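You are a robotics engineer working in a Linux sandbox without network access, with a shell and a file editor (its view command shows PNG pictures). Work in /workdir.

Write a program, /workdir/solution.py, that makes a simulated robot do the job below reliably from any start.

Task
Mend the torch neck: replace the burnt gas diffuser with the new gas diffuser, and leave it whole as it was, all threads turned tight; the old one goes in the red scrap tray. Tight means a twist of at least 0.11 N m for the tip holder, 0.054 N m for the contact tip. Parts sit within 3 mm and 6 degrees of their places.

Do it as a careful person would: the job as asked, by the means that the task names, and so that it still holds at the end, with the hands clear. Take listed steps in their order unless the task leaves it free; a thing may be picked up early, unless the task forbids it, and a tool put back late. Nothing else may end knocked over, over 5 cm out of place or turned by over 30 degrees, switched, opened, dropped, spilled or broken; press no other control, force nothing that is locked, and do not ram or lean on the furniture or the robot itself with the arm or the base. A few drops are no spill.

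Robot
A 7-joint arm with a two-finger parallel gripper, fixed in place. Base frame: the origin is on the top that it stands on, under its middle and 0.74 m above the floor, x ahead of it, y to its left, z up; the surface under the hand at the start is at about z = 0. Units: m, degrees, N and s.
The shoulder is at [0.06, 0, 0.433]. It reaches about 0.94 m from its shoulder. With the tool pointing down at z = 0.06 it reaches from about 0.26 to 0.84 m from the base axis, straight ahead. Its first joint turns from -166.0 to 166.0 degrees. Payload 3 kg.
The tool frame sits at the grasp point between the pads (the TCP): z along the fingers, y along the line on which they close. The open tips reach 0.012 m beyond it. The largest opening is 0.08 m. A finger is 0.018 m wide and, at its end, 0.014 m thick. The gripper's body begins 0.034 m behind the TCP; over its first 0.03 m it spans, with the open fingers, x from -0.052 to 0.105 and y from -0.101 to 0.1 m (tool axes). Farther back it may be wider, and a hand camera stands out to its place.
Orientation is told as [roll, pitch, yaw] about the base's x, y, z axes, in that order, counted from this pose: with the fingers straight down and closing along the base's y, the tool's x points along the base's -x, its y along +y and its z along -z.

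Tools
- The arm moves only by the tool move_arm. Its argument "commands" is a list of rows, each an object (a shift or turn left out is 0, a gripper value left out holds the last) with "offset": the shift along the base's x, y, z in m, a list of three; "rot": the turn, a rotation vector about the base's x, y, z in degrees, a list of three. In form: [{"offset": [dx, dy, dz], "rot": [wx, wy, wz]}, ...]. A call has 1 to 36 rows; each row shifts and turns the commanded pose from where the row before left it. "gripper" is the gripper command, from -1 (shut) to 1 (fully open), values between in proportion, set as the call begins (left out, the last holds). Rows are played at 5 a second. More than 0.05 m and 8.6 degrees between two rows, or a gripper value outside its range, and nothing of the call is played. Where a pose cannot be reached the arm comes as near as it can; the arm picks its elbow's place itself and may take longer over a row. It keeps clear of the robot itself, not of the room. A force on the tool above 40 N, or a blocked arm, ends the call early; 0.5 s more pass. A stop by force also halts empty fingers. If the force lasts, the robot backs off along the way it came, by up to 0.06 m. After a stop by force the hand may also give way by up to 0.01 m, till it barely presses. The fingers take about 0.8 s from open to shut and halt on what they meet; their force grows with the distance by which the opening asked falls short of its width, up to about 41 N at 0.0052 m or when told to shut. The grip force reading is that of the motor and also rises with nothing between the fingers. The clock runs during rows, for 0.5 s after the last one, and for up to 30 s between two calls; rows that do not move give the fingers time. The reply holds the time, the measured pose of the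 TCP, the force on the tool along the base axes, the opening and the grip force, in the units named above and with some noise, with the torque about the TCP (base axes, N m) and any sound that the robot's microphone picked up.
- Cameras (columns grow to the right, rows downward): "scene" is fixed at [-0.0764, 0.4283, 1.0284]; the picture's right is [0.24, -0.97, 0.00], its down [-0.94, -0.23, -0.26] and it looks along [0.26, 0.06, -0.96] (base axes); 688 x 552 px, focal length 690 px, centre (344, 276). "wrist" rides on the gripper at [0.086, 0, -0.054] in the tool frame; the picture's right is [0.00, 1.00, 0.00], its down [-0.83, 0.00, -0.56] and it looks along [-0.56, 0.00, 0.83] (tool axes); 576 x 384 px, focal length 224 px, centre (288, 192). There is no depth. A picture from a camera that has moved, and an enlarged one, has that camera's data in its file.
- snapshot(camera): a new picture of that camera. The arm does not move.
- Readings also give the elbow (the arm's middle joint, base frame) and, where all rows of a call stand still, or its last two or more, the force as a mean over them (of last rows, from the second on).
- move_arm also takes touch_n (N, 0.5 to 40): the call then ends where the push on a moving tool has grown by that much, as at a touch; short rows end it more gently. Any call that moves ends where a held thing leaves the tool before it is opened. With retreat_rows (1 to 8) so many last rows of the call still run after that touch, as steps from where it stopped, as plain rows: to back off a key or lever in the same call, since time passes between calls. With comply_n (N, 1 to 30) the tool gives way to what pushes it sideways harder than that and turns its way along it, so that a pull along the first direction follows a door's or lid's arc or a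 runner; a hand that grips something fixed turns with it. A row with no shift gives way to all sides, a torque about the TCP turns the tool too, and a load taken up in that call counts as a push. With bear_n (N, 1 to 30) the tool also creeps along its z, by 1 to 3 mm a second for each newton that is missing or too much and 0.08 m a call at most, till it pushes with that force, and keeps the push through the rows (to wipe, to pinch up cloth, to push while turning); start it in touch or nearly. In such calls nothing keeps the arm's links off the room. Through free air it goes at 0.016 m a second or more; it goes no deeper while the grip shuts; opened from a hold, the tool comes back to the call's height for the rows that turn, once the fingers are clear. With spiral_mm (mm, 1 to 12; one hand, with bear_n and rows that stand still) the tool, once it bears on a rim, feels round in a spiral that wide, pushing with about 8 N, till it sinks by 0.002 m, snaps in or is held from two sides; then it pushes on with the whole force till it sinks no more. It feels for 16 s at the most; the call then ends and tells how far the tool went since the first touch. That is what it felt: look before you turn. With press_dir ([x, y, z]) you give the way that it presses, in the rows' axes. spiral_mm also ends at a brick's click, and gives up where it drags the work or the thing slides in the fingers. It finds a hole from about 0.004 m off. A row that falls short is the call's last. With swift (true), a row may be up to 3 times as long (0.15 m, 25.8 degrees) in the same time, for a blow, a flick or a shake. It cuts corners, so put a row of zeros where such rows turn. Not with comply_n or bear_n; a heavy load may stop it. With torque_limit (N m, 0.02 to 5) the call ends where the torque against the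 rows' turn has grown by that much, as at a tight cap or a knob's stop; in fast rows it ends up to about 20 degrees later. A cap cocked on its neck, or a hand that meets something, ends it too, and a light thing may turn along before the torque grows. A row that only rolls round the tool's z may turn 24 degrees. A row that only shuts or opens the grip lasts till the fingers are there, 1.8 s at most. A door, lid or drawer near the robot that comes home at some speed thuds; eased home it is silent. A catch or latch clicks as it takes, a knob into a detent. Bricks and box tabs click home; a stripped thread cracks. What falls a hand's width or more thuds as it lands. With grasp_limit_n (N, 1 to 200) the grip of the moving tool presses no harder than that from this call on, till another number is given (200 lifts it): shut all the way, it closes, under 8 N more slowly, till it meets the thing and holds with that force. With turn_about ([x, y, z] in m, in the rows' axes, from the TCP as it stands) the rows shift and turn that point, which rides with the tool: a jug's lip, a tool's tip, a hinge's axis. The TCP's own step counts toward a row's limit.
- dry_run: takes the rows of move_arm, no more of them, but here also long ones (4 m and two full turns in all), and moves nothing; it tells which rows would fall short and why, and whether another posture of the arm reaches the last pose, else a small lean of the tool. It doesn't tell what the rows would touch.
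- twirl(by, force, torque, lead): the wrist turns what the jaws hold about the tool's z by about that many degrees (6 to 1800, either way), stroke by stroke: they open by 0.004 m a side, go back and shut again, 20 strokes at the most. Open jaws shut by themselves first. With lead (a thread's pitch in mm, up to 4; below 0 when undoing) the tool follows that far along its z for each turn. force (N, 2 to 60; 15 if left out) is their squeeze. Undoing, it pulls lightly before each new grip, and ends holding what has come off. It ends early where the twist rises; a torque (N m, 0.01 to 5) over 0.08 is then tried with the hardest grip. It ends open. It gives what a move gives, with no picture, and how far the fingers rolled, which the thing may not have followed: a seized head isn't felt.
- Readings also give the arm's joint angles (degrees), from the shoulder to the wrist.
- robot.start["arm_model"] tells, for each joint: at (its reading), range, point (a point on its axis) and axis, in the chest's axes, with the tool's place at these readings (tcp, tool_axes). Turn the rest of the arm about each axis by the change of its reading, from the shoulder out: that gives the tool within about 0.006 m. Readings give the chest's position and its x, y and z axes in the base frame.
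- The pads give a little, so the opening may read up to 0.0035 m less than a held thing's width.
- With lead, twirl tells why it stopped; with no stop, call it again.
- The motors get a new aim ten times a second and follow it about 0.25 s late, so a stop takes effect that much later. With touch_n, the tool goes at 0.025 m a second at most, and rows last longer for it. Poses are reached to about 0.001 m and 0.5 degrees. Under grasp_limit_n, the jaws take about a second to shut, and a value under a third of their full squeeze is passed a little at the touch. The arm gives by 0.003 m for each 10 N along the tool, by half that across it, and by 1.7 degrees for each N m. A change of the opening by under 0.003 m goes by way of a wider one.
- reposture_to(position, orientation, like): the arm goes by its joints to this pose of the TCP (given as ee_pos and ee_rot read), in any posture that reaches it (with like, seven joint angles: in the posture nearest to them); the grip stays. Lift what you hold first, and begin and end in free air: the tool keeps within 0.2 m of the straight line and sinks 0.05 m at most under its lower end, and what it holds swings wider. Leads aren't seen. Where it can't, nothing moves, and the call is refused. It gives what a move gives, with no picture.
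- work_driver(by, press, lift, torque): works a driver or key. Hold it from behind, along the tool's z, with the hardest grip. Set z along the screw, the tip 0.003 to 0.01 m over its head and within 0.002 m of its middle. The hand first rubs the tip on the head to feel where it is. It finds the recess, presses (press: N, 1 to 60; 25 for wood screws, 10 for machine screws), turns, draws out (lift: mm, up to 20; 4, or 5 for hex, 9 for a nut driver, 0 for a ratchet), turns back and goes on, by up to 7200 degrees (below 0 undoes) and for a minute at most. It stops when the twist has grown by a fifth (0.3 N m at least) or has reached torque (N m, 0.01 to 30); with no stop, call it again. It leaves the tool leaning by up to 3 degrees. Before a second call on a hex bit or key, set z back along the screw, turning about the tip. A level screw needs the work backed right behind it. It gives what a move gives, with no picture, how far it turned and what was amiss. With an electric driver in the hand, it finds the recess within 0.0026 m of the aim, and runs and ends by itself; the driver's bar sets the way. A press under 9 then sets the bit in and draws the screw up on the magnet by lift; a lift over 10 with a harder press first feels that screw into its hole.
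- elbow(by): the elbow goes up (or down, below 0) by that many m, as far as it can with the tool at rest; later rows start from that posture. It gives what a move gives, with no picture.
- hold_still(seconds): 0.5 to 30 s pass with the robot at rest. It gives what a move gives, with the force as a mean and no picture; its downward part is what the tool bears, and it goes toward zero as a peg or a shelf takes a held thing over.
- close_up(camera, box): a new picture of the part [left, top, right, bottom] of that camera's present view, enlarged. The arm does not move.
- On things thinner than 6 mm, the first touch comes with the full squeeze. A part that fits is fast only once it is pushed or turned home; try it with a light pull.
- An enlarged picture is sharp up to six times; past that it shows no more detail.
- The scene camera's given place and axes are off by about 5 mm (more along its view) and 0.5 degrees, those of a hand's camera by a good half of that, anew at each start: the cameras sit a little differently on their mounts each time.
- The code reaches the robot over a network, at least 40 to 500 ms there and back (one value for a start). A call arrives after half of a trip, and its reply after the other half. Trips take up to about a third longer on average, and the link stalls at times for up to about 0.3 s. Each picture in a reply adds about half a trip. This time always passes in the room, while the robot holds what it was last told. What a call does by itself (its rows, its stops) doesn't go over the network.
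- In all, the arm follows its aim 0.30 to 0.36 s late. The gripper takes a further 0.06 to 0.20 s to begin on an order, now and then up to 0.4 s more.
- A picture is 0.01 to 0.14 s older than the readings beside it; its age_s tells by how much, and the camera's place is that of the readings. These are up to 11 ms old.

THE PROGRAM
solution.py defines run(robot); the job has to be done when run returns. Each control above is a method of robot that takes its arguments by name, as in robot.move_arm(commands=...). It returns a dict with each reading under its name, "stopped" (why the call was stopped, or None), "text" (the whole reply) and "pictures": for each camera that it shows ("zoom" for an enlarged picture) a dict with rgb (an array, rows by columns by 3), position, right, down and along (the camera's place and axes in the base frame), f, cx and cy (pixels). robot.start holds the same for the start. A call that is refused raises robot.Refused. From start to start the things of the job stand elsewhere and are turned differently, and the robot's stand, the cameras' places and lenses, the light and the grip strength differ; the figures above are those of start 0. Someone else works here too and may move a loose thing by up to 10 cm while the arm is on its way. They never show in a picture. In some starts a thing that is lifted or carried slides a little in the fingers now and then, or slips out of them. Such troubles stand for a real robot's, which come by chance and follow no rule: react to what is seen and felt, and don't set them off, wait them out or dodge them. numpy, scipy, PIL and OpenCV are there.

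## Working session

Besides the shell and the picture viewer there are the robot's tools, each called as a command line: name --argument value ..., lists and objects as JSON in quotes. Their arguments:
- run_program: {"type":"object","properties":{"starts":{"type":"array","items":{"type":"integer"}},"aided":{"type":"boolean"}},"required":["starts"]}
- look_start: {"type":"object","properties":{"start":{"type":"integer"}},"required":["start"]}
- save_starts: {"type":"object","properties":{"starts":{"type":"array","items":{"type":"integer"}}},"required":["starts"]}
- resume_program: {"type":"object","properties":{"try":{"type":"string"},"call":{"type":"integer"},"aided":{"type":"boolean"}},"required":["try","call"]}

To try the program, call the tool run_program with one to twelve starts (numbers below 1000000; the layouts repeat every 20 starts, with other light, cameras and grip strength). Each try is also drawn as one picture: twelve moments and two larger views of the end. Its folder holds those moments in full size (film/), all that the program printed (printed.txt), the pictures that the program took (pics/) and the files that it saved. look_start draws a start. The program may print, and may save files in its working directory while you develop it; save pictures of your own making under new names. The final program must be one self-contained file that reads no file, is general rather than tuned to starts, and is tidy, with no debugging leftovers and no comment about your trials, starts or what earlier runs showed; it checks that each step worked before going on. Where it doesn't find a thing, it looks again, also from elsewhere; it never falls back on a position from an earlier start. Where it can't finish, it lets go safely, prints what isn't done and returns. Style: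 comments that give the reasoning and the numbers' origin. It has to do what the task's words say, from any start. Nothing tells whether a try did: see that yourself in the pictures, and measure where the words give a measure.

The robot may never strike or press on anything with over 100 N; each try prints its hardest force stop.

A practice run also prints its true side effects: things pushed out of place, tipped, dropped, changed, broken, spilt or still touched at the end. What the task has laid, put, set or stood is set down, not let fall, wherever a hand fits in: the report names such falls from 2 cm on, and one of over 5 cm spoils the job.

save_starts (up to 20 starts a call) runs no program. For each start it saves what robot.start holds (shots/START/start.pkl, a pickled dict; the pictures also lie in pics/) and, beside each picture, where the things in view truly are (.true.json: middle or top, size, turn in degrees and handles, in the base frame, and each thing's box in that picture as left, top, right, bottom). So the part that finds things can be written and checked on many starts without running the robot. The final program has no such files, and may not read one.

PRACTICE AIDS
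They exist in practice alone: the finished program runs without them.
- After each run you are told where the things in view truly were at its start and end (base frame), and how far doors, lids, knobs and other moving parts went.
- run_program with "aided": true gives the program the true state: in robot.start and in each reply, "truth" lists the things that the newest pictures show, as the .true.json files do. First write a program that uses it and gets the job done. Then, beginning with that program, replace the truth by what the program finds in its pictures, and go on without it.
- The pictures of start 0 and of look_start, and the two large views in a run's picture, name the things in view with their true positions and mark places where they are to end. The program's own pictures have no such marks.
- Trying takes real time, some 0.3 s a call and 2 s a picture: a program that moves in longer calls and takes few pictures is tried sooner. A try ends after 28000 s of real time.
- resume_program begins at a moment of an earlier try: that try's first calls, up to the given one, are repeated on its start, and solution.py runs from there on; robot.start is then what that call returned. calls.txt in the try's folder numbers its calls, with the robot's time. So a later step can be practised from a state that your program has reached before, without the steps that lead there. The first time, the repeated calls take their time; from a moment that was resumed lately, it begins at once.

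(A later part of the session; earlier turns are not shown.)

```bash
cd /workdir/work/src; cat d_room.py b_sight.py
```

```text
# ---------------------------------------------------------------- keeping clear

class Solid:
    """A convex obstacle."""

    def __init__(self, corners):
        self.planes = np.unique(ConvexHull(corners).equations.round(6), axis=0)
        self.low, self.high = corners.min(axis=0), corners.max(axis=0)

    def distance(self, points):
        """Distance outside the solid; at its edges it comes out somewhat too small, which is the safe side."""
        return (self.planes[:, :3] @ points.T + self.planes[:, 3:]).max(axis=0)


def placed(corners, origin, yaw):
    return corners @ spin(yaw).T + at_height(origin, 0.0)


# The robot's pedestal with its foot and its post, as measured in the scene pictures.
PEDESTAL = [Solid(box((-0.18, 0.155), (-0.135, 0.225), (0.0, 0.1))),
            Solid(box((-0.1, 0.14), (-0.1, 0.1), (0.1, 0.5))),
            Solid(box((-0.2, -0.12), (0.14, 0.22), (0.1, 1.2)))]


def grid(xs, ys, zs, step=0.014):
    """Points that fill a box."""
    return box(*(np.linspace(a, b, int(np.ceil(abs(b - a) / step)) + 1) for a, b in (xs, ys, zs)))


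def shell(xs, ys, zs, step=0.009):
    """Points on the front (+z) and the sides of a box, too close for the torch's stem to pass between."""
    points = grid(xs, ys, zs, step)
    return points[(points == points.max(axis=0)).any(axis=1) | (points == points.min(axis=0))[:, :2].any(axis=1)]


# The hand in tool axes, as measured in the scene camera's pictures: palm, the box beside it, the camera, its stalk,
# the handle over the palm and the round wrist. All reach far back, to cover the way in along the fingers too.
HAND = np.vstack([shell((-0.022, 0.022), (-0.102, 0.102), (-0.034, -0.13)),
                  shell((-0.054, -0.022), (-0.017, 0.017), (-0.046, -0.13)),
                  shell((0.074, 0.11), (-0.014, 0.014), (-0.052, -0.14)),
                  shell((0.022, 0.074), (-0.006, 0.006), (-0.07, -0.14)),
                  shell((-0.038, 0.038), (-0.088, -0.025), (-0.113, -0.18)),
                  [0.046 * heading(angle) - back * UP for angle in range(0, 360, 12)
                   for back in np.arange(0.11, 0.25, 0.012)]])


@lru_cache(maxsize=64)
def finger_points(opening):
    """The fingers in tool axes: 0.018 m wide, 0.014 m thick at their ends and twice that at the palm."""
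    inner = opening / 2
    finger = np.vstack([grid((-0.009, 0.009), (inner, inner + 0.014), (FINGER_REACH, -0.008), 0.009),
                        grid((-0.011, 0.011), (inner + 0.004, inner + 0.022), (-0.02, -0.02), 0.009),
                        grid((-0.011, 0.011), (inner + 0.008, inner + 0.028), (-0.03, -0.03), 0.009)])
    return np.vstack([finger, finger * [1, -1, 1]])


# Wrist and forearm, with z along the forearm and y along the hinge: 0.06 m thick about both axes, with a bulge to
# 0.135 m on the left.
FOREARM_SHELL = shell((-0.06, 0.06), (-0.06, 0.135), (0.06, -0.22), 0.014)


def forearm_points(pose):
    wrist, forearm, hinge = wrist_frame(pose)
    return wrist + FOREARM_SHELL @ [cross(hinge, forearm), hinge, forearm]


def gap(points, solids):
    """The least distance of the points from the solids; more than 0.04 m is of no interest."""
    points = np.asfortranarray(points)
    low, high = points.min(axis=0) - 0.04, points.max(axis=0) + 0.04
    return min([0.04] + [solid.distance(points).min() for solid in solids
                         if all(solid.low < high) and all(solid.high > low)])


def in_view(point, eye, solids):
    """Whether no solid is at the point or hides it from the eye."""
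    return gap(np.linspace(point, eye, 100), solids + PEDESTAL) > 0


def hand_gap(pose, solids):
    """The least distance of palm, camera and forearm from the bench and the solids."""
    hand, forearm = HAND @ pose.axes.T + pose.p, forearm_points(pose)
    return min(hand[:, 2].min(), forearm[:, 2].min(), gap(hand, solids + PEDESTAL), gap(forearm, solids))


def finger_gap(pose, opening, solids):
    return gap(finger_points(opening) @ pose.axes.T + pose.p, solids + PEDESTAL)


# Paths keep this clear of everything. A long part can slide down by 0.03 m before its end leaves the pads, so a
# load is lifted by the sum of both before it travels.
CLEARANCE, SLIDE = 0.015, 0.03
LIFT = CLEARANCE + SLIDE


def route(arm, goal, solids, load):
    """Up, across and down to the goal, at the lowest height where hand and load (points in tool axes) stay clear.
    Up and down, and across only if there is no other way, it will do that they stay as clear as at the path's ends."""
    def clearance(pose):
        carried = load @ pose.axes.T
        ends = pose.p + np.vstack([finger_points(arm.width) @ pose.axes.T, carried, carried - SLIDE * UP])
        return min(hand_gap(pose, solids), ends[:, 2].min(), gap(ends, solids + PEDESTAL))

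    start = arm.aim
    up, down = (min(CLEARANCE, clearance(end)) for end in (start, goal))
    for across in sorted({CLEARANCE, min(up, down)}, reverse=True):
        for height in np.arange(min(start.p[2], goal.p[2]), 0.5, 0.02):
            high = [end.at_height(max(height, end.p[2])) for end in (start, goal)]
            legs = [(start, high[0], up), (*high, across), (high[1], goal, down)]
            if all(clearance(within_reach(pose)) > least - 0.001 for a, b, least in legs for pose in line(a, b, 0.02)):
                # The arm follows 0.3 s late: a row of rest keeps it from cutting a corner.
                poses = [within_reach(pose) for a, b, _ in legs for pose in line(a, b) + [b]]
                path = [start]
                for pose in poses[:-2] + [goal]:
                    path += line(path[-1], pose, 0.048, 8.2)
                return path[1:]
    return None


# ---------------------------------------------------------------- pictures

class Picture:
    """A picture with its camera. The offset corrects the camera's place; the hand's hulls mark what it hides."""

    def __init__(self, data, offset=0.0, hand=()):
        self.eye = np.array(data['position'], float) + offset
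        self.basis = np.array([data['right'], data['down'], data['along']], float)
        self.focal = data['f']
        self.centre = np.array([data['cx'], data['cy']]) - 0.5
        # Logarithms turn light and colour cast into constants; the 6 keeps the grain of dark places down.
        self.log = np.log(np.asarray(data['rgb'], np.float32) + 6)
        self.size = np.array(self.log.shape[1::-1])
        self.visible = np.ones(self.log.shape[:2], np.float32)
        for points in hand:
            cv2.fillConvexPoly(self.visible, cv2.convexHull(self.pixels(points).round().astype(np.int32)), 0.0)
        self.edge_fields = {}

    def pixels(self, points):
        local = (points - self.eye) @ self.basis.T
        return self.centre + self.focal * local[..., :2] / np.maximum(local[..., 2:], 0.005)

    def read(self, image, pixels):
        """The image's values at these pixels, 0 beyond its border."""
        flat = np.resize(pixels.astype(np.float32), (pixels.size // 2000 + 1, 1000, 2))
        values = cv2.remap(image, flat, None, cv2.INTER_LINEAR).reshape(-1, *image.shape[2:])
        return values[:pixels.size // 2].reshape(*pixels.shape[:-1], *image.shape[2:])

    def at(self, image, points):
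        return self.read(image, self.pixels(points))

    @cached_property
    def colours(self):
        """Masks of the things' colours, told from the bench's own green so that light and cast drop out."""
        red, green, blue = cv2.split(cv2.GaussianBlur(self.log, (0, 0), 0.7))
        tints = np.dstack([red - green, blue - green, (red + green + blue) / 3])
        # A cast trades red for blue and leaves their sum, which is about -0.14 on the bench and 0 on grey things.
        greenish = (abs(tints[..., 0] + tints[..., 1] + 0.15) < 0.06) & (abs(tints[..., 0] - tints[..., 1]) < 0.35)
        red, blue, light = cv2.split(tints - (np.median(tints[greenish], axis=0) if greenish.any() else 0))
        # Measured (red, blue): plate (-0.3, 0.14), rack (0.27, -0.28), tray (1.2, 0.05), paper (0.12, 0.02).
        # Each bound lies about halfway between such a colour and its neighbour's.
        masks = {'teal': (red < -0.13) & (blue > 0.06) & (blue < 0.3) & (blue < -0.75 * red),
                 'tan': (red > 0.15) & (red < 0.5) & (blue < -0.14),
                 'red': (red > 0.55) & (blue > -0.15),
                 'white': (abs(red - 0.13) < 0.1) & (abs(blue - 0.02) < 0.11) & (light > 0.2),
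                 'bench': (abs(red) < 0.08) & (abs(blue) < 0.07) & (red + blue < 0.08) & (abs(light + 0.1) < 0.5)}
        # The rack's labels count as rack: they are up to 19 pixels long.
        filled = cv2.morphologyEx(masks['tan'].astype(np.uint8), cv2.MORPH_CLOSE, np.ones((19, 19)))
        masks['tan'] |= (filled > 0) & ~masks['bench']
        return {name: mask * self.visible for name, mask in masks.items()}

    def near(self, colour, pixels):
        """A mask of the places within so many pixels of that colour."""
        return cv2.dilate(self.colours[colour], np.ones((2 * int(pixels) + 1,) * 2))

    @cached_property
    def specks(self):
        """A mask of what is small and stands out from its surroundings by 15 % in some colour."""
        grey = (self.log * 45).astype(np.uint8)
        odd = cv2.absdiff(grey, cv2.medianBlur(grey, 31)).max(axis=2) > 0.15 * 45
        return cv2.morphologyEx(odd * self.visible, cv2.MORPH_CLOSE, np.ones((9, 9)))

    @cached_property
    def roughness(self):
        """Fine texture, from 0 to 1: about 0.7 on an enlarged knurl and 0.25 on smooth metal."""
        grey = self.log.mean(axis=2)
        fine = abs(cv2.GaussianBlur(grey, (0, 0), 0.5) - cv2.GaussianBlur(grey, (0, 0), 1))
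        fine = cv2.GaussianBlur(fine, (0, 0), 2)
        return fine / (fine + 0.02) * self.visible

    def edges(self, blur):
        """The edges as vectors at twice their angle, so that dark-to-light and light-to-dark count alike.
        Their length nears 1 for steps of well over 8 % in brightness."""
        blur = round(max(blur, 0.6), 1)
        if blur not in self.edge_fields:
            down, right = np.gradient(cv2.GaussianBlur(self.log, (0, 0), blur), axis=(0, 1))
            field = np.dstack([(right ** 2 - down ** 2).mean(axis=2), (2 * right * down).mean(axis=2)])
            field *= 2 * np.pi * (blur ** 2 + 0.5)
            step = np.sqrt(np.linalg.norm(field, axis=2)) + 1e-6
            self.edge_fields[blur] = field * (self.visible / (step * (step + 0.08)))[..., None]
        return self.edge_fields[blur]


def climb(score, seeds, steps, rounds=9):
    """The best-scoring pose near the seeds: the best are tried a step to each side, ever fewer of them and with
    ever smaller steps. The score also gets the step's share of the first, to blur by."""
    around = np.array(list(product((0, -1, 1), repeat=len(steps)))) * np.array(steps)
    poses = np.asarray(seeds, float)
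    for share in 0.65 ** np.arange(rounds + 1):
        values = np.concatenate([score(poses[i:i + 3000], share) for i in range(0, len(poses), 3000)])
        best = poses[np.argsort(-values)[:4 + int(60 * share ** 2)]]
        poses = np.unique((best[:, None] + around * share).reshape(-1, len(steps)), axis=0)
    return best[0], float(values.max())


def patch(middle, reach, step):
    """Level places (x, y) that fill a circle."""
    line = np.arange(-(reach // step), reach // step + 1) * step
    places = np.stack(np.meshgrid(line, line), axis=-1).reshape(-1, 2)
    return places[np.linalg.norm(places, axis=1) <= reach] + middle[:2]


def with_yaws(places, step):
    yaws = np.arange(0, 360, step)
    return np.column_stack([np.repeat(places, len(yaws), axis=0), np.tile(yaws, len(places))])


# ---------------------------------------------------------------- the things on the bench

STEM_TOP = 0.136


def rim(xs, ys, z, out):
    """Points along a level rectangle's sides, that much outside of it."""
    (x0, x1), (y0, y1) = xs, ys
    return np.vstack([grid(xs, (y, y), (z, z), (x1 - x0) / 12) for y in (y0 - out, y1 + out)] +
                     [grid((x, x), ys, (z, z), (y1 - y0) / 8) for x in (x0 - out, x1 + out)])


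def sloped(points):
    """Lays level points onto the leaflet's face, which rises 0.26 m over 0.147 m."""
    return np.column_stack([points[:, 0], np.outer(points[:, 1], unit(np.array([0.147, 0.26])))])


class Fixture:
    """A thing known by a coloured rectangular face; all sizes are measured in the pictures."""

    def __init__(self, colour, xs, ys, heights, bodies, lay=lambda points: points, marks=None):
        self.colour, self.bodies, self.marks = colour, bodies, marks
        self.half_sizes = np.ptp([xs, ys], axis=1) / 2
        self.step = min(np.ptp(ys) / 6, 0.03)
        self.inside, self.outside = (
            lay(np.vstack([rim(xs, ys, z, side * self.step * 0.5 ** i) for z in heights for i in range(4)]))
            for side in (-1, 1))
        self.middle = self.inside.mean(axis=0)

    def score(self, pictures, poses, share):
        """For the share of the outline where the colour ends; against, where it goes on or bench lies inside."""
        def world(points):
            level = (points[:, 0] + 1j * points[:, 1]) * np.exp(1j * np.radians(poses[:, 2:]))
            return np.dstack([level.real + poses[:, :1], level.imag + poses[:, 1:2], 0 * level.real + points[:, 2]])

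        inside, outside = world(self.inside), world(self.outside)
        total = 0.0
        for picture in pictures:
            own, pale, bench = (picture.colours[name] for name in (self.colour, 'white', 'bench'))
            within = picture.at(np.dstack([own, bench]), inside)
            beyond = picture.at(picture.visible - np.maximum(1.5 * own, pale), outside)
            outline = (within[..., 0] * beyond).mean(axis=1)
            if self.marks:
                colour, points = self.marks
                outline *= 0.2 + 0.8 * picture.at(picture.near(colour, 2 + 12 * share), world(points)).mean(axis=1)
            total += outline - within[..., 1].mean(axis=1) / 4
        return total

    def refine(self, pictures, seeds):
        return climb(partial(self.score, pictures), seeds, [self.step, self.step, 6.0], 10)

    def find(self, pictures, middle, reach):
        """Place and yaw of the best match within reach, and its score: up to about 1 for each picture."""
        places = patch(middle, reach, self.step)
        points = np.column_stack([places, np.full(len(places), self.middle[2])])
        seen = sum(picture.at(picture.near(self.colour, 15), points) for picture in pictures)
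        seeds = with_yaws(places[seen > 0.5], 10)
        if not len(seeds):
            return None, 0.0
        shift = complex(*self.middle[:2]) * np.exp(1j * np.radians(seeds[:, 2]))
        return self.refine(pictures, seeds - np.column_stack([shift.real, shift.imag, 0 * shift.real]))

    def solids(self, pose):
        return [Solid(placed(body, pose, pose[2])) for body in self.bodies]


# The torch's frame has its origin under the upright stem and x towards the clamp, whose top is white. Its bodies
# are plate, clamp, neck (level, then rising), collar, seat and stem, and the wall, along which it is screwed down.
TORCH = Fixture('teal', (-0.0405, 0.1375), (-0.044, 0.044), [0.006],
                [box((-0.0405, 0.1375), (-0.044, 0.044), (0, 0.008)),
                 box((0.054, 0.092), (-0.027, 0.027), (0, 0.048)),
                 box((0.092, 0.147), (-0.018, 0.018), (0, 0.046)),
                 box((0.01, 0.054), (-0.01, 0.01), (0.017, 0.042)),
                 np.vstack([box((0.002, 0.03), (-0.01, 0.01), (0.03,)), box((-0.012, 0.012), (-0.01, 0.01), (0.066,))]),
                 box((-0.013, 0.013), (-0.013, 0.013), (0.066, 0.084)),
                 box((-0.009, 0.009), (-0.009, 0.009), (0.084, 0.1)),
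                 box((-0.005, 0.005), (-0.005, 0.005), (0.1, STEM_TOP)),
                 box((-1.0, 1.0), (-0.6, -0.465), (0, 1.2))],
                marks=('white', grid((0.058, 0.083), (-0.02, 0.02), (0.055, 0.055))))
RACK = Fixture('tan', (-0.145, 0.145), (-0.035, 0.035), [0.014], [box((-0.145, 0.145), (-0.035, 0.035), (0, 0.014))])
TRAY = Fixture('red', (-0.065, 0.065), (-0.048, 0.048), [0.0, 0.03],
               [box((x, x + 0.005), (-0.048, 0.048), (0, 0.03)) for x in (-0.065, 0.06)] +
               [box((-0.065, 0.065), (y, y + 0.005), (0, 0.03)) for y in (-0.048, 0.043)])
# Floor and wall are as pale as the leaflet, but lack its teal drawings.
LEAFLET = Fixture('white', (-0.21, 0.21), (0.0, 0.3), [0.0],
                  [np.vstack([box((-0.21, 0.21), (0, 0.193), (0,)), box((-0.21, 0.21), (0.14, 0.153), (0.265,))])],
                  sloped, ('teal', sloped(np.vstack([box((0.12, 0.155, 0.19), (0.052, 0.085), (0,)),
                                                     [(0.065, 0.042, 0), (-0.127, 0.188, 0)]]))))
```

```bash
cd /workdir/work/src; cat b_parts.py
```

```text
# ---------------------------------------------------------------- the torch's parts

Sighting = namedtuple('Sighting', 'score foot axis')


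class Hold(namedtuple('Hold', 'foot axis')):
    """A held part's foot and axis, in tool axes."""

    @property
    def lean(self):
        """The tool's pitch at which the part is upright; it lies level at a pitch of 90 degrees less."""
        return float(np.degrees(np.arctan2(self.axis[0], -self.axis[2])))


def stands(pose):
    return pose.axis[2] > 0.9


def best_of(sightings):
    return max(sightings, key=lambda seen: seen.score, default=Sighting(0.0, None, UP))


def level(height):
    """A floor of one height."""
    return lambda places: np.full(len(places), height)


class Part:
    """A turned part. Its profile is a list of (radius, height over its foot), as measured in enlarged pictures;
    seat is its foot's height on the torch, grip the TCP's height over its foot, width what the jaws then read.
    Lying, it is gripped at one of the lying_grips from its foot, best at the first; set down with up to steady
    degrees of tilt, it rights itself. Knurl is the two heights between which it is knurled.
    Foot and axis tell where it rests or, while that is not known, where it was last."""

    def __init__(self, name, profile, bores, seat, grip, width, lying_grips, steady, knurl=None):
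        self.name, self.seat, self.grip, self.width = name, seat, grip, width
        self.lying_grips, self.steady, self.knurl = lying_grips, steady, knurl
        self.radius, self.height = np.max(profile, axis=0)
        self.short = self.height < 0.03
        self.known, self.foot, self.axis = False, None, UP
        # Samples along the sides: radius, height, slope, length, left or right.
        flanks = []
        for (r0, z0), (r1, z1) in zip(profile, profile[1:]):
            count = int(np.ceil((z1 - z0) / 0.004))
            flanks += [(r0 + (r1 - r0) * share, z0 + (z1 - z0) * share, (r1 - r0) / (z1 - z0), (z1 - z0) / count, side)
                       for share in (np.arange(count) + 0.5) / count for side in (-1, 1)]
        self.flanks = np.array(flanks).T
        # Samples round the end faces: radius, height, angle, the way the face looks, whether it is a bore.
        circles = [(*profile[0], -1, 0), (*profile[-1], 1, 0), (bores[0], 0, -1, 1), (bores[1], self.height, 1, 1)]
        self.circles = np.array([(r, z, angle, facing, bore) for r, z, facing, bore in circles if r
                                 for angle in np.linspace(-np.pi, np.pi, 20, endpoint=False) + np.pi / 20]).T

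    def rests(self, foot, axis=UP):
        self.known, self.foot, self.axis = True, foot, axis

    def middle(self, pose):
        """The part's middle for anything that has a foot and an axis: itself, a sighting or a hold."""
        return pose.foot + self.height / 2 * pose.axis

    def points(self, pose):
        """Points on a cylinder round the part."""
        across = unit(np.cross(pose.axis, (0.6, 0.8, 0.01)))
        circle = [np.cos(a) * across + np.sin(a) * np.cross(pose.axis, across) for a in np.arange(8) * np.pi / 4]
        return np.array([pose.foot + z * pose.axis + self.radius * out for out in circle
                         for z in np.linspace(0, self.height, 2 + int(self.height / 0.015))])

    def span(self, axes):
        """The opening that the part takes up between jaws with these axes; they meet 0.04 m of its length at most."""
        along = min(abs(self.axis @ axes[:, 1]), 1)
        return round(self.width * np.sqrt(1 - along ** 2) + min(self.height, 0.04) * along, 3)

    def hold_in(self, tcp, axes):
        """How the part comes to sit in jaws that shut there: they centre it and turn it square to them, while
        along their faces it stays where it is."""
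        axis, along = unit(self.axis @ axes * [1, 0, 1]), (tcp - self.foot) @ self.axis
        return Hold((self.foot + along * self.axis - tcp) @ axes * [1, 0, 1] - along * axis, axis)

    def outline(self, feet, axes, eye):
        """For each pose, the part's edges as seen from the eye: short strokes (middles, vectors), none if hidden."""
        high = ((eye - feet) * axes).sum(axis=1, keepdims=True)
        aside = eye - feet - high * axes
        far = np.linalg.norm(aside, axis=1, keepdims=True) + 1e-9
        frame = np.stack([aside / far, np.cross(axes, aside / far), axes], axis=1)
        # A side shows as an edge where its tangent plane passes through the eye.
        r, z, slope, length, side = self.flanks
        cos = (r + slope * (high - z)) / far
        sin = side * np.sqrt(np.clip(1 - cos ** 2, 0, 1))
        middles = [np.dstack([r * cos, r * sin, z + 0 * cos])]
        strokes = [np.dstack([slope * cos, slope * sin, 1 + 0 * cos]) * (length * (abs(cos) < 1))[..., None]]
        r, z, angle, facing, bore = self.circles
        cos, sin = np.cos(angle), np.sin(angle)
        shown = (facing * (high - z) > 0.2 * far) | ((bore == 0) & (cos * far > r))
        middles.append(np.column_stack([r * cos, r * sin, z]) + 0 * far[..., None])
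        strokes.append(np.column_stack([-sin, cos, 0 * r]) * (r * np.pi / 10 * shown)[..., None])
        return feet[:, None] + np.hstack(middles) @ frame, np.hstack(strokes) @ frame

    def match(self, picture, feet, axes, blur):
        """How well the picture's edges run along the outline: about 0 on average, 0.5 to 0.8 on the part."""
        middles, strokes = self.outline(feet, axes + 0 * feet, picture.eye)
        pixels = picture.pixels(middles)
        strokes = (picture.pixels(middles + strokes) - pixels) @ np.array([1, 1j])
        length = abs(strokes) + 1e-9
        edges = picture.read(picture.edges(blur), pixels) @ np.array([1, 1j])
        return -(edges.conj() * strokes ** 2 / length).real.sum(axis=1) / length.sum(axis=1)

    def match_knurl(self, picture, feet, axes):
        """How much rougher the picture is on the knurled band than before and behind it. A lying part needs that,
        as its shiny sides mirror the bench and its ends are much alike."""
        if not self.knurl:
            return 0.0
        low, high = self.knurl
        heights = low - 0.004, low + 0.002, (low + high) / 2, high - 0.002, high + 0.004
        z, angle = box(heights, np.linspace(-1, 1, 5)).T
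        side = unit(np.cross(axes, picture.eye - feet))
        local = np.column_stack([self.radius * np.sin(angle), self.radius * np.cos(angle), z])
        rough = picture.at(picture.roughness, feet[:, None] + local @ np.stack([side, np.cross(side, axes), axes], 1))
        on_band = (low < z) & (z < high)
        return (rough[:, on_band].mean(axis=1) - rough[:, ~on_band].mean(axis=1)) * (axes[:, 2] < 0.9)

    def fit(self, picture, posed, seeds, steps):
        """The best match near the seeds; posed turns an array of them into feet and axes. The picture is blurred by
        0.0012 m at first, so that no edge falls between two seeds, and by 0.00025 m in the end."""
        scale = picture.focal / np.linalg.norm(posed(seeds[:1])[0] + self.height / 2 * UP - picture.eye)

        def score(poses, share):
            feet, axes = posed(poses)
            outline = self.match(picture, feet, axes, scale * max(0.0012 * share, 0.00025))
            return outline + self.match_knurl(picture, feet, axes) / 2

        best, value = climb(score, seeds, steps)
        (foot,), (axis,) = posed(best[None])
        return Sighting(value, foot, axis)

    def resting(self, floor, poses):
        """Feet and axes for poses on the floor: (x, y) stands, (x, y, yaw) lies with its middle there."""
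        places = np.column_stack([poses[:, :2], floor(poses[:, :2])])
        if poses.shape[1] == 2:
            return places, UP + 0 * places
        axes = np.column_stack([np.cos(np.radians(poses[:, 2])), np.sin(np.radians(poses[:, 2])), 0 * poses[:, 2]])
        return places + self.radius * UP - axes * self.height / 2, axes

    def fit_resting(self, picture, middle, reach, floor, lying=False):
        """The best match within reach of that place, standing or lying on the floor (a height for each place)."""
        seeds, steps = patch(middle, reach, 0.002), [0.002, 0.002]
        if lying:
            # In one step of turn, the part's ends move by under 0.005 m.
            turn = 180 / round(self.height / 0.003 + 6)
            seeds, steps = with_yaws(patch(middle, reach, 0.003), turn), [0.003, 0.003, turn]
        return self.fit(picture, partial(self.resting, floor), seeds, steps)

    def fit_leaning(self, picture, seen, floor):
        """The best match near a lying sighting, with one end propped up. The middle rises along its line of sight,
        where the picture has shown it."""
        middle = self.middle(seen)
        ray = (picture.eye - middle) / (picture.eye - middle)[2]

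        def posed(poses):
            axes = Rotation.from_euler('yz', poses[:, 2:], degrees=True).apply([1, 0, 0])
            half = self.height / 2 * axes
            middles = middle + poses[:, :2] @ np.eye(3)[:2]
            heights = floor(middles - np.sign(half[:, 2:]) * half) + self.radius + abs(half[:, 2])
            return middles + np.outer(heights - middle[2], ray) - half, axes

        shifts = (-0.004, 0, 0.004)
        seeds = box(shifts, shifts, range(-40, 41, 8), bearing(seen.axis) + np.arange(-15, 16, 5))
        return self.fit(picture, posed, seeds, [0.002, 0.002, 4, 3])

    def fit_freely(self, picture, foot):
        """The best upright match near a fair guess, with the distance from the camera free too: the size tells it."""
        ray = unit(foot + self.height * UP - picture.eye)
        across = unit(np.cross(ray, picture.basis[1]))
        ways = np.array([across, np.cross(ray, across), ray])
        return self.fit(picture, lambda shifts: (foot + shifts @ ways, UP + 0 * shifts), np.zeros((1, 3)),
                        [0.001, 0.001, 0.005])

    def fit_held(self, picture, tcp, frame, hold):
        """The best match in the jaws. They let the part slide along its axis, and a long one swing about their
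        closing line; a little play along that line takes up the camera's error."""
        along = hold.foot @ hold.axis

        def posed(poses):
            axes = Rotation.from_euler('y', poses[:, 1:2], degrees=True).apply(hold.axis)
            feet = hold.foot - along * hold.axis + (along - poses[:, :1]) * axes + poses[:, 2:] * [0, 1, 0]
            return tcp + feet @ frame.T, axes @ frame.T

        slides = np.arange(-0.002, along + self.height + FINGER_REACH, 0.002)
        seeds = box(slides, (0,) if self.short else range(-40, 41, 4), (0,))
        return self.fit(picture, posed, seeds, [0.0015, 0 if self.short else 3, 0.0006])

    def suspects(self, picture, places, floor, lying):
        """Of these places, those that look most like the part in a wide picture, each 0.02 m from the others."""
        tops = np.column_stack([places, floor(places) + (self.radius if lying else self.height)])
        poses = places[picture.at(picture.specks, tops) > 0.5]
        if lying:
            poses = with_yaws(poses, 20 if self.short else 10)
        scores = np.concatenate([[]] + [self.match(picture, *self.resting(floor, poses[first:first + 3000]), 0.8)
                                        for first in range(0, len(poses), 3000)])
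        # A few pixels wide, a part still scores over 0.3.
        while scores.max(initial=0) > 0.3:
            place = poses[scores.argmax(), :2]
            yield at_height(place, floor(place[None])[0])
            scores[np.linalg.norm(poses[:, :2] - place, axis=1) < 0.02] = 0

    def brightness(self, picture, seen):
        """The grey level that a quarter of the part exceeds in the picture."""
        inner = 0.8 * self.points(seen) + 0.2 * self.middle(seen)
        return np.exp(np.percentile(picture.at(picture.log, inner).mean(axis=1), 75))

    def colour_shares(self, picture, seen):
        """How much of the part's core shows each of the big things' colours."""
        core = (self.points(seen) + self.middle(seen)) / 2
        return {colour: picture.at(mask, core).mean() for colour, mask in picture.colours.items()}


def torch_parts():
    """Nozzle, tip holder with its contact tip, spatter ring, burnt diffuser, new diffuser. The fingertips stay
    0.0015 m clear of what a short part stands on, and the palm 0.006 m clear of a long part's top. The steady tilt
    is about half of that at which the part would topple."""
    nozzle = [(0.0133, 0.0), (0.0133, 0.069), (0.0105, 0.097)]
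    holder = [(0.0086, 0.0), (0.0086, 0.023), (0.0058, 0.026), (0.0058, 0.047), (0.003, 0.0532)]
    ring = [(0.0095, 0.0), (0.0095, 0.0086), (0.0088, 0.0092)]
    diffuser = [(0.0094, 0.0), (0.0094, 0.0158)]
    return (Part('nozzle', nozzle, (0.0105, 0.0082), 0.084, 0.070, 0.0263, (0.068, 0.055, 0.04, 0.025, 0.01, 0.085), 5,
                 knurl=(0.008, 0.024)),
            Part('tip holder', holder, (0.005, 0), 0.125, 0.026, 0.0168, (0.043, 0.016, 0.005, 0.036, 0.05), 10),
            Part('spatter ring', ring, (0.0072, 0.0072), 0.116, 0.0135, 0.018, (0.0045,), 30),
            Part('burnt diffuser', diffuser, (0.007, 0.007), 0.1, 0.014, 0.018, (0.008,), 25),
            Part('new diffuser', diffuser, (0.007, 0.007), 0.1, 0.014, 0.018, (0.008,), 25))
```

```bash
cd /workdir/work/src; cat e_look.py
```

```text
# ---------------------------------------------------------------- knowing what is where

# The hand's camera looks 34 degrees off the fingers: with that lean it looks straight down.
CAMERA_LEAN = 34.0
# From 0.44 m it takes in 1.1 by 0.7 m of bench, and the fingers pass 0.12 m over the leaflet.
OVERVIEW_HEIGHT = 0.44
# With a part's top this far beyond the TCP, all of it shows above the fingers.
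VIEW_GAP = 0.045
# Enlarged, a part matches by 0.5 (shiny, and lying on what it mirrors) to 0.8, and clutter by under 0.4.
GOOD_MATCH, SURE_MATCH = 0.45, 0.65
# The burnt diffuser's grey level is under 95, the new one's over 130 even in the shade.
PALE = 112
# The heights of the level faces that a part may rest on.
FLOORS = {TRAY: 0.004, TORCH: 0.008, RACK: 0.014}
# Costs rank the hand's poses, about one for a degree of lean or skew. These are for a grip after which the part has
# to be set down and taken anew, for a pose that is blind or has led to trouble, and for a grip that cannot stand
# the part up.
AWKWARD, DOUBTFUL, CLUMSY = 20, 50, 100


class Workplace:
    """The robot's knowledge of the bench, and its ways of looking and of getting about."""

    def __init__(self, robot):
        self.robot, self.arm = robot, Arm(robot)
        self.parts = self.nozzle, self.holder, self.ring, self.burnt, self.new = torch_parts()
        self.held = self.hold = None
        self.places = {}
        self.overviews = []
        self.goal, self.shunned = self.arm.aim, []
        self.camera = (np.array(robot.start['pictures']['wrist']['position']) - self.arm.p) @ self.arm.axes
        self.camera_error = np.zeros(3)

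    @property
    def torch(self):
        return at_height(self.places[TORCH], 0.0)

    @property
    def load(self):
        """The held part's points in tool axes."""
        return self.held.points(self.hold) if self.held else np.zeros((0, 3))

    def covers(self, fixture, places):
        """Which of these places lie on the fixture's level face."""
        if fixture not in self.places:
            return np.zeros(np.shape(places)[:-1], bool)
        pose = self.places[fixture]
        local = (places[..., :2] - pose[:2]) @ spin(pose[2])[:2, :2] - fixture.middle[:2]
        return (abs(local) < fixture.half_sizes).all(axis=-1)

    def floor(self, places):
        """The height on which a part at these places rests: bench, rack, torch plate or the tray's floor."""
        return np.max([height * self.covers(fixture, places) for fixture, height in FLOORS.items()], axis=0)

    def under(self, point):
        return at_height(point, self.floor(point))

    def over_torch(self, point, within=0.02):
        return np.linalg.norm((point - self.torch)[:2]) < within and point[2] > 0.07

    def on_torch(self, part):
        return part.known and self.over_torch(part.foot)

    def in_tray(self, part):
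        return self.covers(TRAY, part.middle(part))

    def on_bench(self, part):
        return part.known and not self.on_torch(part) and not self.in_tray(part)

    def square_yaw(self, part):
        """The yaw of the big thing nearest to the part: beside that, a hand that is square to it fits best."""
        nearest = min(self.places, key=lambda fixture: gap(part.points(part), fixture.solids(self.places[fixture])))
        return self.places[nearest][2]

    def solids(self, without=None):
        solids = [solid for fixture, pose in self.places.items() for solid in fixture.solids(pose)]
        return solids + [Solid(part.points(part)) for part in self.parts if part.known and part is not without]

    # ---- getting about

    def go_to_first(self, poses, lead_in=lambda pose: pose):
        """Goes to the lead-in of the first of these poses that room and joints allow; gives that pose, or None."""
        arm, solids = self.arm, self.solids()
        arm.raise_elbow()
        for pose in poses:
            path = route(arm, lead_in(pose), solids, self.load)
            if path and arm.can_play(path + line(path[-1], pose)):
                self.goal = pose
                arm.arrive(path)
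                return pose
        return None

    def rise(self):
        """Goes straight up; or, if a joint's stop is in the way, upright, turning and outwards."""
        top = self.arm.aim.at_height(max(self.arm.p[2], OVERVIEW_HEIGHT))
        others = [Pose(top.p + out * heading(bearing(top.p)), top.yaw + turn)
                  for out, turn in product((0, 0.1, -0.1), (0, 60, -60))]
        if not self.go_to_first(map(within_reach, [top] + others)):
            raise Trouble('the hand cannot get up')

    def straighten(self, point):
        """Brings the hand high up on the way to that point, with the elbow upright. Where the forearm is hooked
        behind the robot's post, the joints find a way only by a place close to the shoulder and off to one side."""
        arm = self.arm
        goal = within_reach(Pose(0.4 * heading(bearing(point)) + OVERVIEW_HEIGHT * UP, bearing(point)))
        self.rise()
        now = bearing(arm.p - SHOULDER)
        for swing in (40, -40, 70, -70):
            if arm.reposture(goal):
                return
            arm.reposture(Pose(at_height(SHOULDER + 0.265 * heading(now + swing), 0.6), goal.yaw))
        arm.reposture(goal)

    def approach(self, options, lead_in=lambda pose: pose):
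        """Of the options (cost, pose), takes the cheapest that the arm can get to, and goes as far as its lead-in.
        If the joints allow none from here, the arm first straightens its posture, high over the bench; with no
        load to risk up there, it does so whenever it is twisted."""
        poses = cheapest([(cost + DOUBTFUL * self.mishaps_at(pose), pose) for cost, pose in options])[:60]
        pose = self.go_to_first(poses, lead_in) if self.held or not self.arm.twisted else None
        if poses and not pose:
            self.straighten(poses[0].p)
            pose = self.go_to_first(poses, lead_in)
        if not pose:
            raise Trouble('the hand cannot get there')
        return pose

    def mishaps_at(self, pose):
        return sum(pose.resembles(old) for old in self.shunned)

    def turning_cost(self, yaw):
        return abs(yaw - self.arm.aim.yaw) / 50

    # ---- taking pictures

    def hand_picture(self, data):
        """A picture of the hand's camera, in which the empty fingers and the palm are masked."""
        arm = self.arm
        fingers = finger_points(arm.width)
        hand = [fingers[fingers[:, 1] > 0], fingers[fingers[:, 1] < 0], box((-0.05, 0.02), (-0.1, 0.1), (-0.04,))]
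        return Picture(data, arm.axes @ self.camera_error, [points @ arm.axes.T + arm.p for points in hand])

    def snap(self):
        return self.hand_picture(self.robot.snapshot(camera='wrist')['pictures']['wrist'])

    def enlarge(self, wide, point, reach):
        """The surroundings of a point in the present view, enlarged; past six times there is no more detail."""
        half = np.clip(reach * wide.focal / np.linalg.norm(point - wide.eye), wide.size[1] / 12, wide.size[1] / 2 - 1)
        middle = np.clip(wide.pixels(point), half, wide.size - half)
        corners = [int(value) for value in (*(middle - half), *(middle + half))]
        return self.hand_picture(self.robot.close_up(camera='wrist', box=corners)['pictures']['zoom'])

    def overview(self, point, turn=0.0):
        """A picture straight down on that point, or from as near as the arm's reach and the wall allow, with the
        hand turned by about so much from its present yaw."""
        options, solids = [], self.solids()
        for yaw, share in product(yaws_like(0, point, 15), (1.0, 0.75, 0.5)):
            wanted = Pose(at_height(point, OVERVIEW_HEIGHT), yaw, CAMERA_LEAN)
            wanted = wanted.moved(-wanted.axes @ self.camera)
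            pose = within_reach(wanted.moved((share - 1) * at_height(point - self.arm.p, 0)))
            miss = abs(abs(wrap(yaw - self.arm.aim.yaw)) - turn) / 50 + 20 * np.linalg.norm(pose.p - wanted.p)
            if hand_gap(pose, solids) > 0.03:
                options.append((miss + self.turning_cost(yaw) / 10, pose))
        self.approach(options)
        return self.snap()

    def overviews_round(self, middle):
        """Overviews with their places: over that point both ways round, as the fingers hide a part of each picture,
        and then from its four sides."""
        sides = [(middle + 0.2 * heading(bearing(middle) + angle), 0) for angle in (180, 0, 90, 270)]
        for point, turn in [(middle, 0), (middle, 150)] + sides:
            yield self.overview(point, turn), point

    # ---- the survey

    def find_torch(self):
        """The scene camera gives a first guess unless the arm is in its way; the hand's camera has to confirm it."""
        ahead = bearing(self.arm.p)
        for turn in (0, 0, -45, 45, -90, 90):
            scene = Picture(self.robot.snapshot(camera='scene')['pictures']['scene'])
            guess, score = TORCH.find([scene], np.zeros(3), 0.9)
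            point = at_height(guess, 0) if score > 0.3 and turn == 0 else 0.35 * heading(ahead + turn)
            self.straighten(point)
            pose, score = TORCH.find([self.overview(point)], point, 0.6)
            if score > 0.4:
                return pose
        raise Failure('the torch is not to be seen')

    def survey(self):
        """Finds torch, tray, rack and leaflet. Seen whole, each scores over 0.4 a picture; look-alikes under 0.15."""
        self.overviews, self.camera_error = [], np.zeros(3)
        self.places[TORCH] = self.find_torch()
        for picture, _ in self.overviews_round(self.torch):
            self.overviews.append((picture, self.arm.axes))
            for fixture in (TORCH, TRAY, RACK, LEAFLET) if len(self.overviews) > 1 else ():
                pose, score = fixture.find([picture for picture, _ in self.overviews], self.torch, 0.6)
                if score > 0.3:
                    self.places[fixture] = pose
            if len(self.places) == 4 and len(self.overviews) > 1:
                break
        if TRAY not in self.places:
            raise Failure('the scrap tray is not to be seen')
        self.nozzle.rests(at_height(self.torch, self.nozzle.seat))
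        self.calibrate()
        for part in self.parts[:4]:
            part.rests(at_height(self.torch, part.seat))
        self.new.foot = self.torch
        return True

    def calibrate(self):
        """Looks at the nozzle from three sides. The camera's error turns with the hand and the torch does not,
        which tells both; the nozzle's size in the pictures tells the error in height."""
        nozzle, looks = self.nozzle, []
        for turn in (-45, 45, 135, 0, 90, 180):
            self.approach([(0, Pose(nozzle.foot + (nozzle.height + VIEW_GAP) * UP, bearing(self.torch) + turn))])
            picture = self.enlarge(self.snap(), nozzle.foot + 0.065 * UP, 0.05)
            seen = nozzle.fit_freely(picture, nozzle.fit_resting(picture, nozzle.foot, 0.02, level(nozzle.seat)).foot)
            if seen.score > GOOD_MATCH:
                looks.append((picture, self.arm.axes, seen.foot))
            if len(looks) == 3:
                break
        else:
            raise Trouble('the nozzle is not to be seen on the torch')
        height = np.mean([foot[2] for _, _, foot in looks])
        feet = np.array([nozzle.fit_resting(picture, foot, 0.003, level(height)).foot for picture, _, foot in looks])
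        system = np.vstack([np.hstack([np.eye(3)[:, :2], -axes]) for _, axes, _ in looks])
        answer = np.linalg.lstsq(system, (feet - nozzle.seat * UP).ravel(), rcond=None)[0]
        self.camera_error = answer[2:]
        for picture, axes in self.overviews:
            picture.eye += axes @ self.camera_error
        for fixture, pose in self.places.items():
            self.places[fixture], _ = fixture.refine([picture for picture, _ in self.overviews], [pose])
        self.places[TORCH][:2] = answer[:2]

    # ---- looking for parts

    def look_at_torch(self, part):
        """Sees whether that part is on the torch, and how high; a second look is from another side."""
        top = max(STEM_TOP, part.seat + part.height)
        for turn in (0, 90):
            self.approach([(abs(abs(yaw - self.arm.aim.yaw) - turn), Pose(at_height(self.torch, top + VIEW_GAP), yaw))
                           for yaw in yaws_like(self.arm.aim.yaw, self.torch, 30)])
            middle = at_height(self.torch, part.seat + part.height * 0.65)
            # Up and down the stem, and 0.0015 m to either side for the camera's error.
            tries = box(np.linspace(-0.0015, 0.0015, 7), np.arange(part.seat - 0.02, top, 0.0002))
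            feet = self.torch + tries @ [self.arm.axes[:, 1], UP]
            scores = part.match(self.enlarge(self.snap(), middle, 0.03 + part.height / 4), feet, UP, 2.0)
            foot = at_height(self.torch, feet[scores.argmax(), 2])
            # The stem hides some of the outline. Lower than its seat, the outline has only found the part beneath.
            if scores.max() > 0.4 and foot[2] > part.seat - 0.003:
                part.rests(foot)
                return True
        part.known = False
        return False

    def doubts(self, part, wide, picture, seen):
        """Counts the reasons to doubt a sighting. The rack's labels and the big things' edges look like lying parts,
        but the brass holder is tan and the others have no such colour all over. Ring and diffuser are alike but for
        their height, and the two diffusers but for their shade."""
        lying, middle = not stands(seen), part.middle(seen)
        twin = (self.new if part is self.ring else self.ring).fit_resting(picture, middle, 0.005, self.floor, lying)
        shares = part.colour_shares(wide, seen)
        off_colour = shares['tan'] < 0.4 if part is self.holder else sum(shares.values()) > 0.9
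        return sum([lying and (off_colour or self.covers(RACK, middle)),
                    part.short and twin.score > seen.score + 0.03,
                    part is (self.burnt if part.brightness(picture, seen) > PALE else self.new)])

    def recognise(self, part, wide, places):
        """Enlarges these places in turn until the part is seen for sure, and gives the best sighting. One doubt
        takes a sure sighting down to a good one."""
        sightings, solids = [], self.solids(part)
        for place in places:
            picture = self.enlarge(wide, place + part.height / 2 * UP, 0.027 + part.height / 2)
            for lying in (False, True):
                seen = part.fit_resting(picture, place, 0.012 + lying * part.height / 10, self.floor, lying)
                if lying and not part.short and gap(part.points(seen), solids) < 0.01:
                    # It may lean on what is beside it. That freedom alone gains up to 0.04.
                    leaning = part.fit_leaning(picture, seen, self.floor)
                    seen = best_of([seen, leaning._replace(score=leaning.score - 0.04)])
                if seen.score > GOOD_MATCH and in_view(part.middle(seen), picture.eye, solids):
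                    doubts = self.doubts(part, wide, picture, seen)
                    sightings.append(seen._replace(score=seen.score - doubts * (SURE_MATCH - GOOD_MATCH)))
            if best_of(sightings).score > SURE_MATCH:
                break
        return best_of(sightings)

    def likely_places(self, part, wide, middle):
        """The likeliest places in a wide picture, on the bench and what lies flat on it: three each for the part
        standing and lying, within 0.2 m of the middle, on the rack and beyond, so that clutter crowds nothing out."""
        places, solids = patch(middle, 0.5, 0.003), self.solids(part)
        ground = wide.at(wide.near('bench', 12), np.column_stack([places, np.zeros(len(places))]))
        places = places[(ground > 0.5) | (self.floor(places) > 0)]
        near, racked = np.linalg.norm(places - middle[:2], axis=1) < 0.2, self.covers(RACK, places)
        for lying, some in product((False, True), (near & ~racked, racked, ~near & ~racked)):
            yield from islice((place for place in part.suspects(wide, places[some], self.floor, lying)
                               if in_view(place + part.radius * UP, wide.eye, solids)), 3)

    def look_closely(self, part):
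        """Looks, from where the hand is, at where the part should be; tells whether it is seen there."""
        seen = self.recognise(part, self.snap(), [self.under(part.middle(part))])
        part.known = False
        if seen.score > GOOD_MATCH:
            part.rests(seen.foot, seen.axis)
        return part.known

    def follow_loose_things(self, picture):
        """Tray and leaflet may have been moved; one picture that shows them well tells their places to 0.003 m."""
        for fixture in {TRAY, LEAFLET} & set(self.places):
            pose, score = fixture.find([picture], self.places[fixture], 0.2)
            if score > 0.3:
                self.places[fixture] = pose

    def search(self, part):
        """Looks for a part on the torch, if it may have fallen there, then from above its last place and above the
        torch. The more pictures have shown nothing better, the weaker a sighting will do."""
        last, sightings = part.foot, []
        for middle in (last, self.torch):
            # The hand travels up to 0.15 m before a slip stops it.
            if self.over_torch(last, 0.15) and self.look_at_torch(part):
                return True
            for number, (wide, point) in enumerate(self.overviews_round(at_height(middle, 0.0))):
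                self.follow_loose_things(wide)
                sightings.append(self.recognise(part, wide, self.likely_places(part, wide, point)))
                seen = best_of(sightings)
                if seen.score > max(SURE_MATCH - 0.07 * number, GOOD_MATCH):
                    part.rests(seen.foot, seen.axis)
                    return True
        raise Failure(f'the {part.name} is not to be seen')
```

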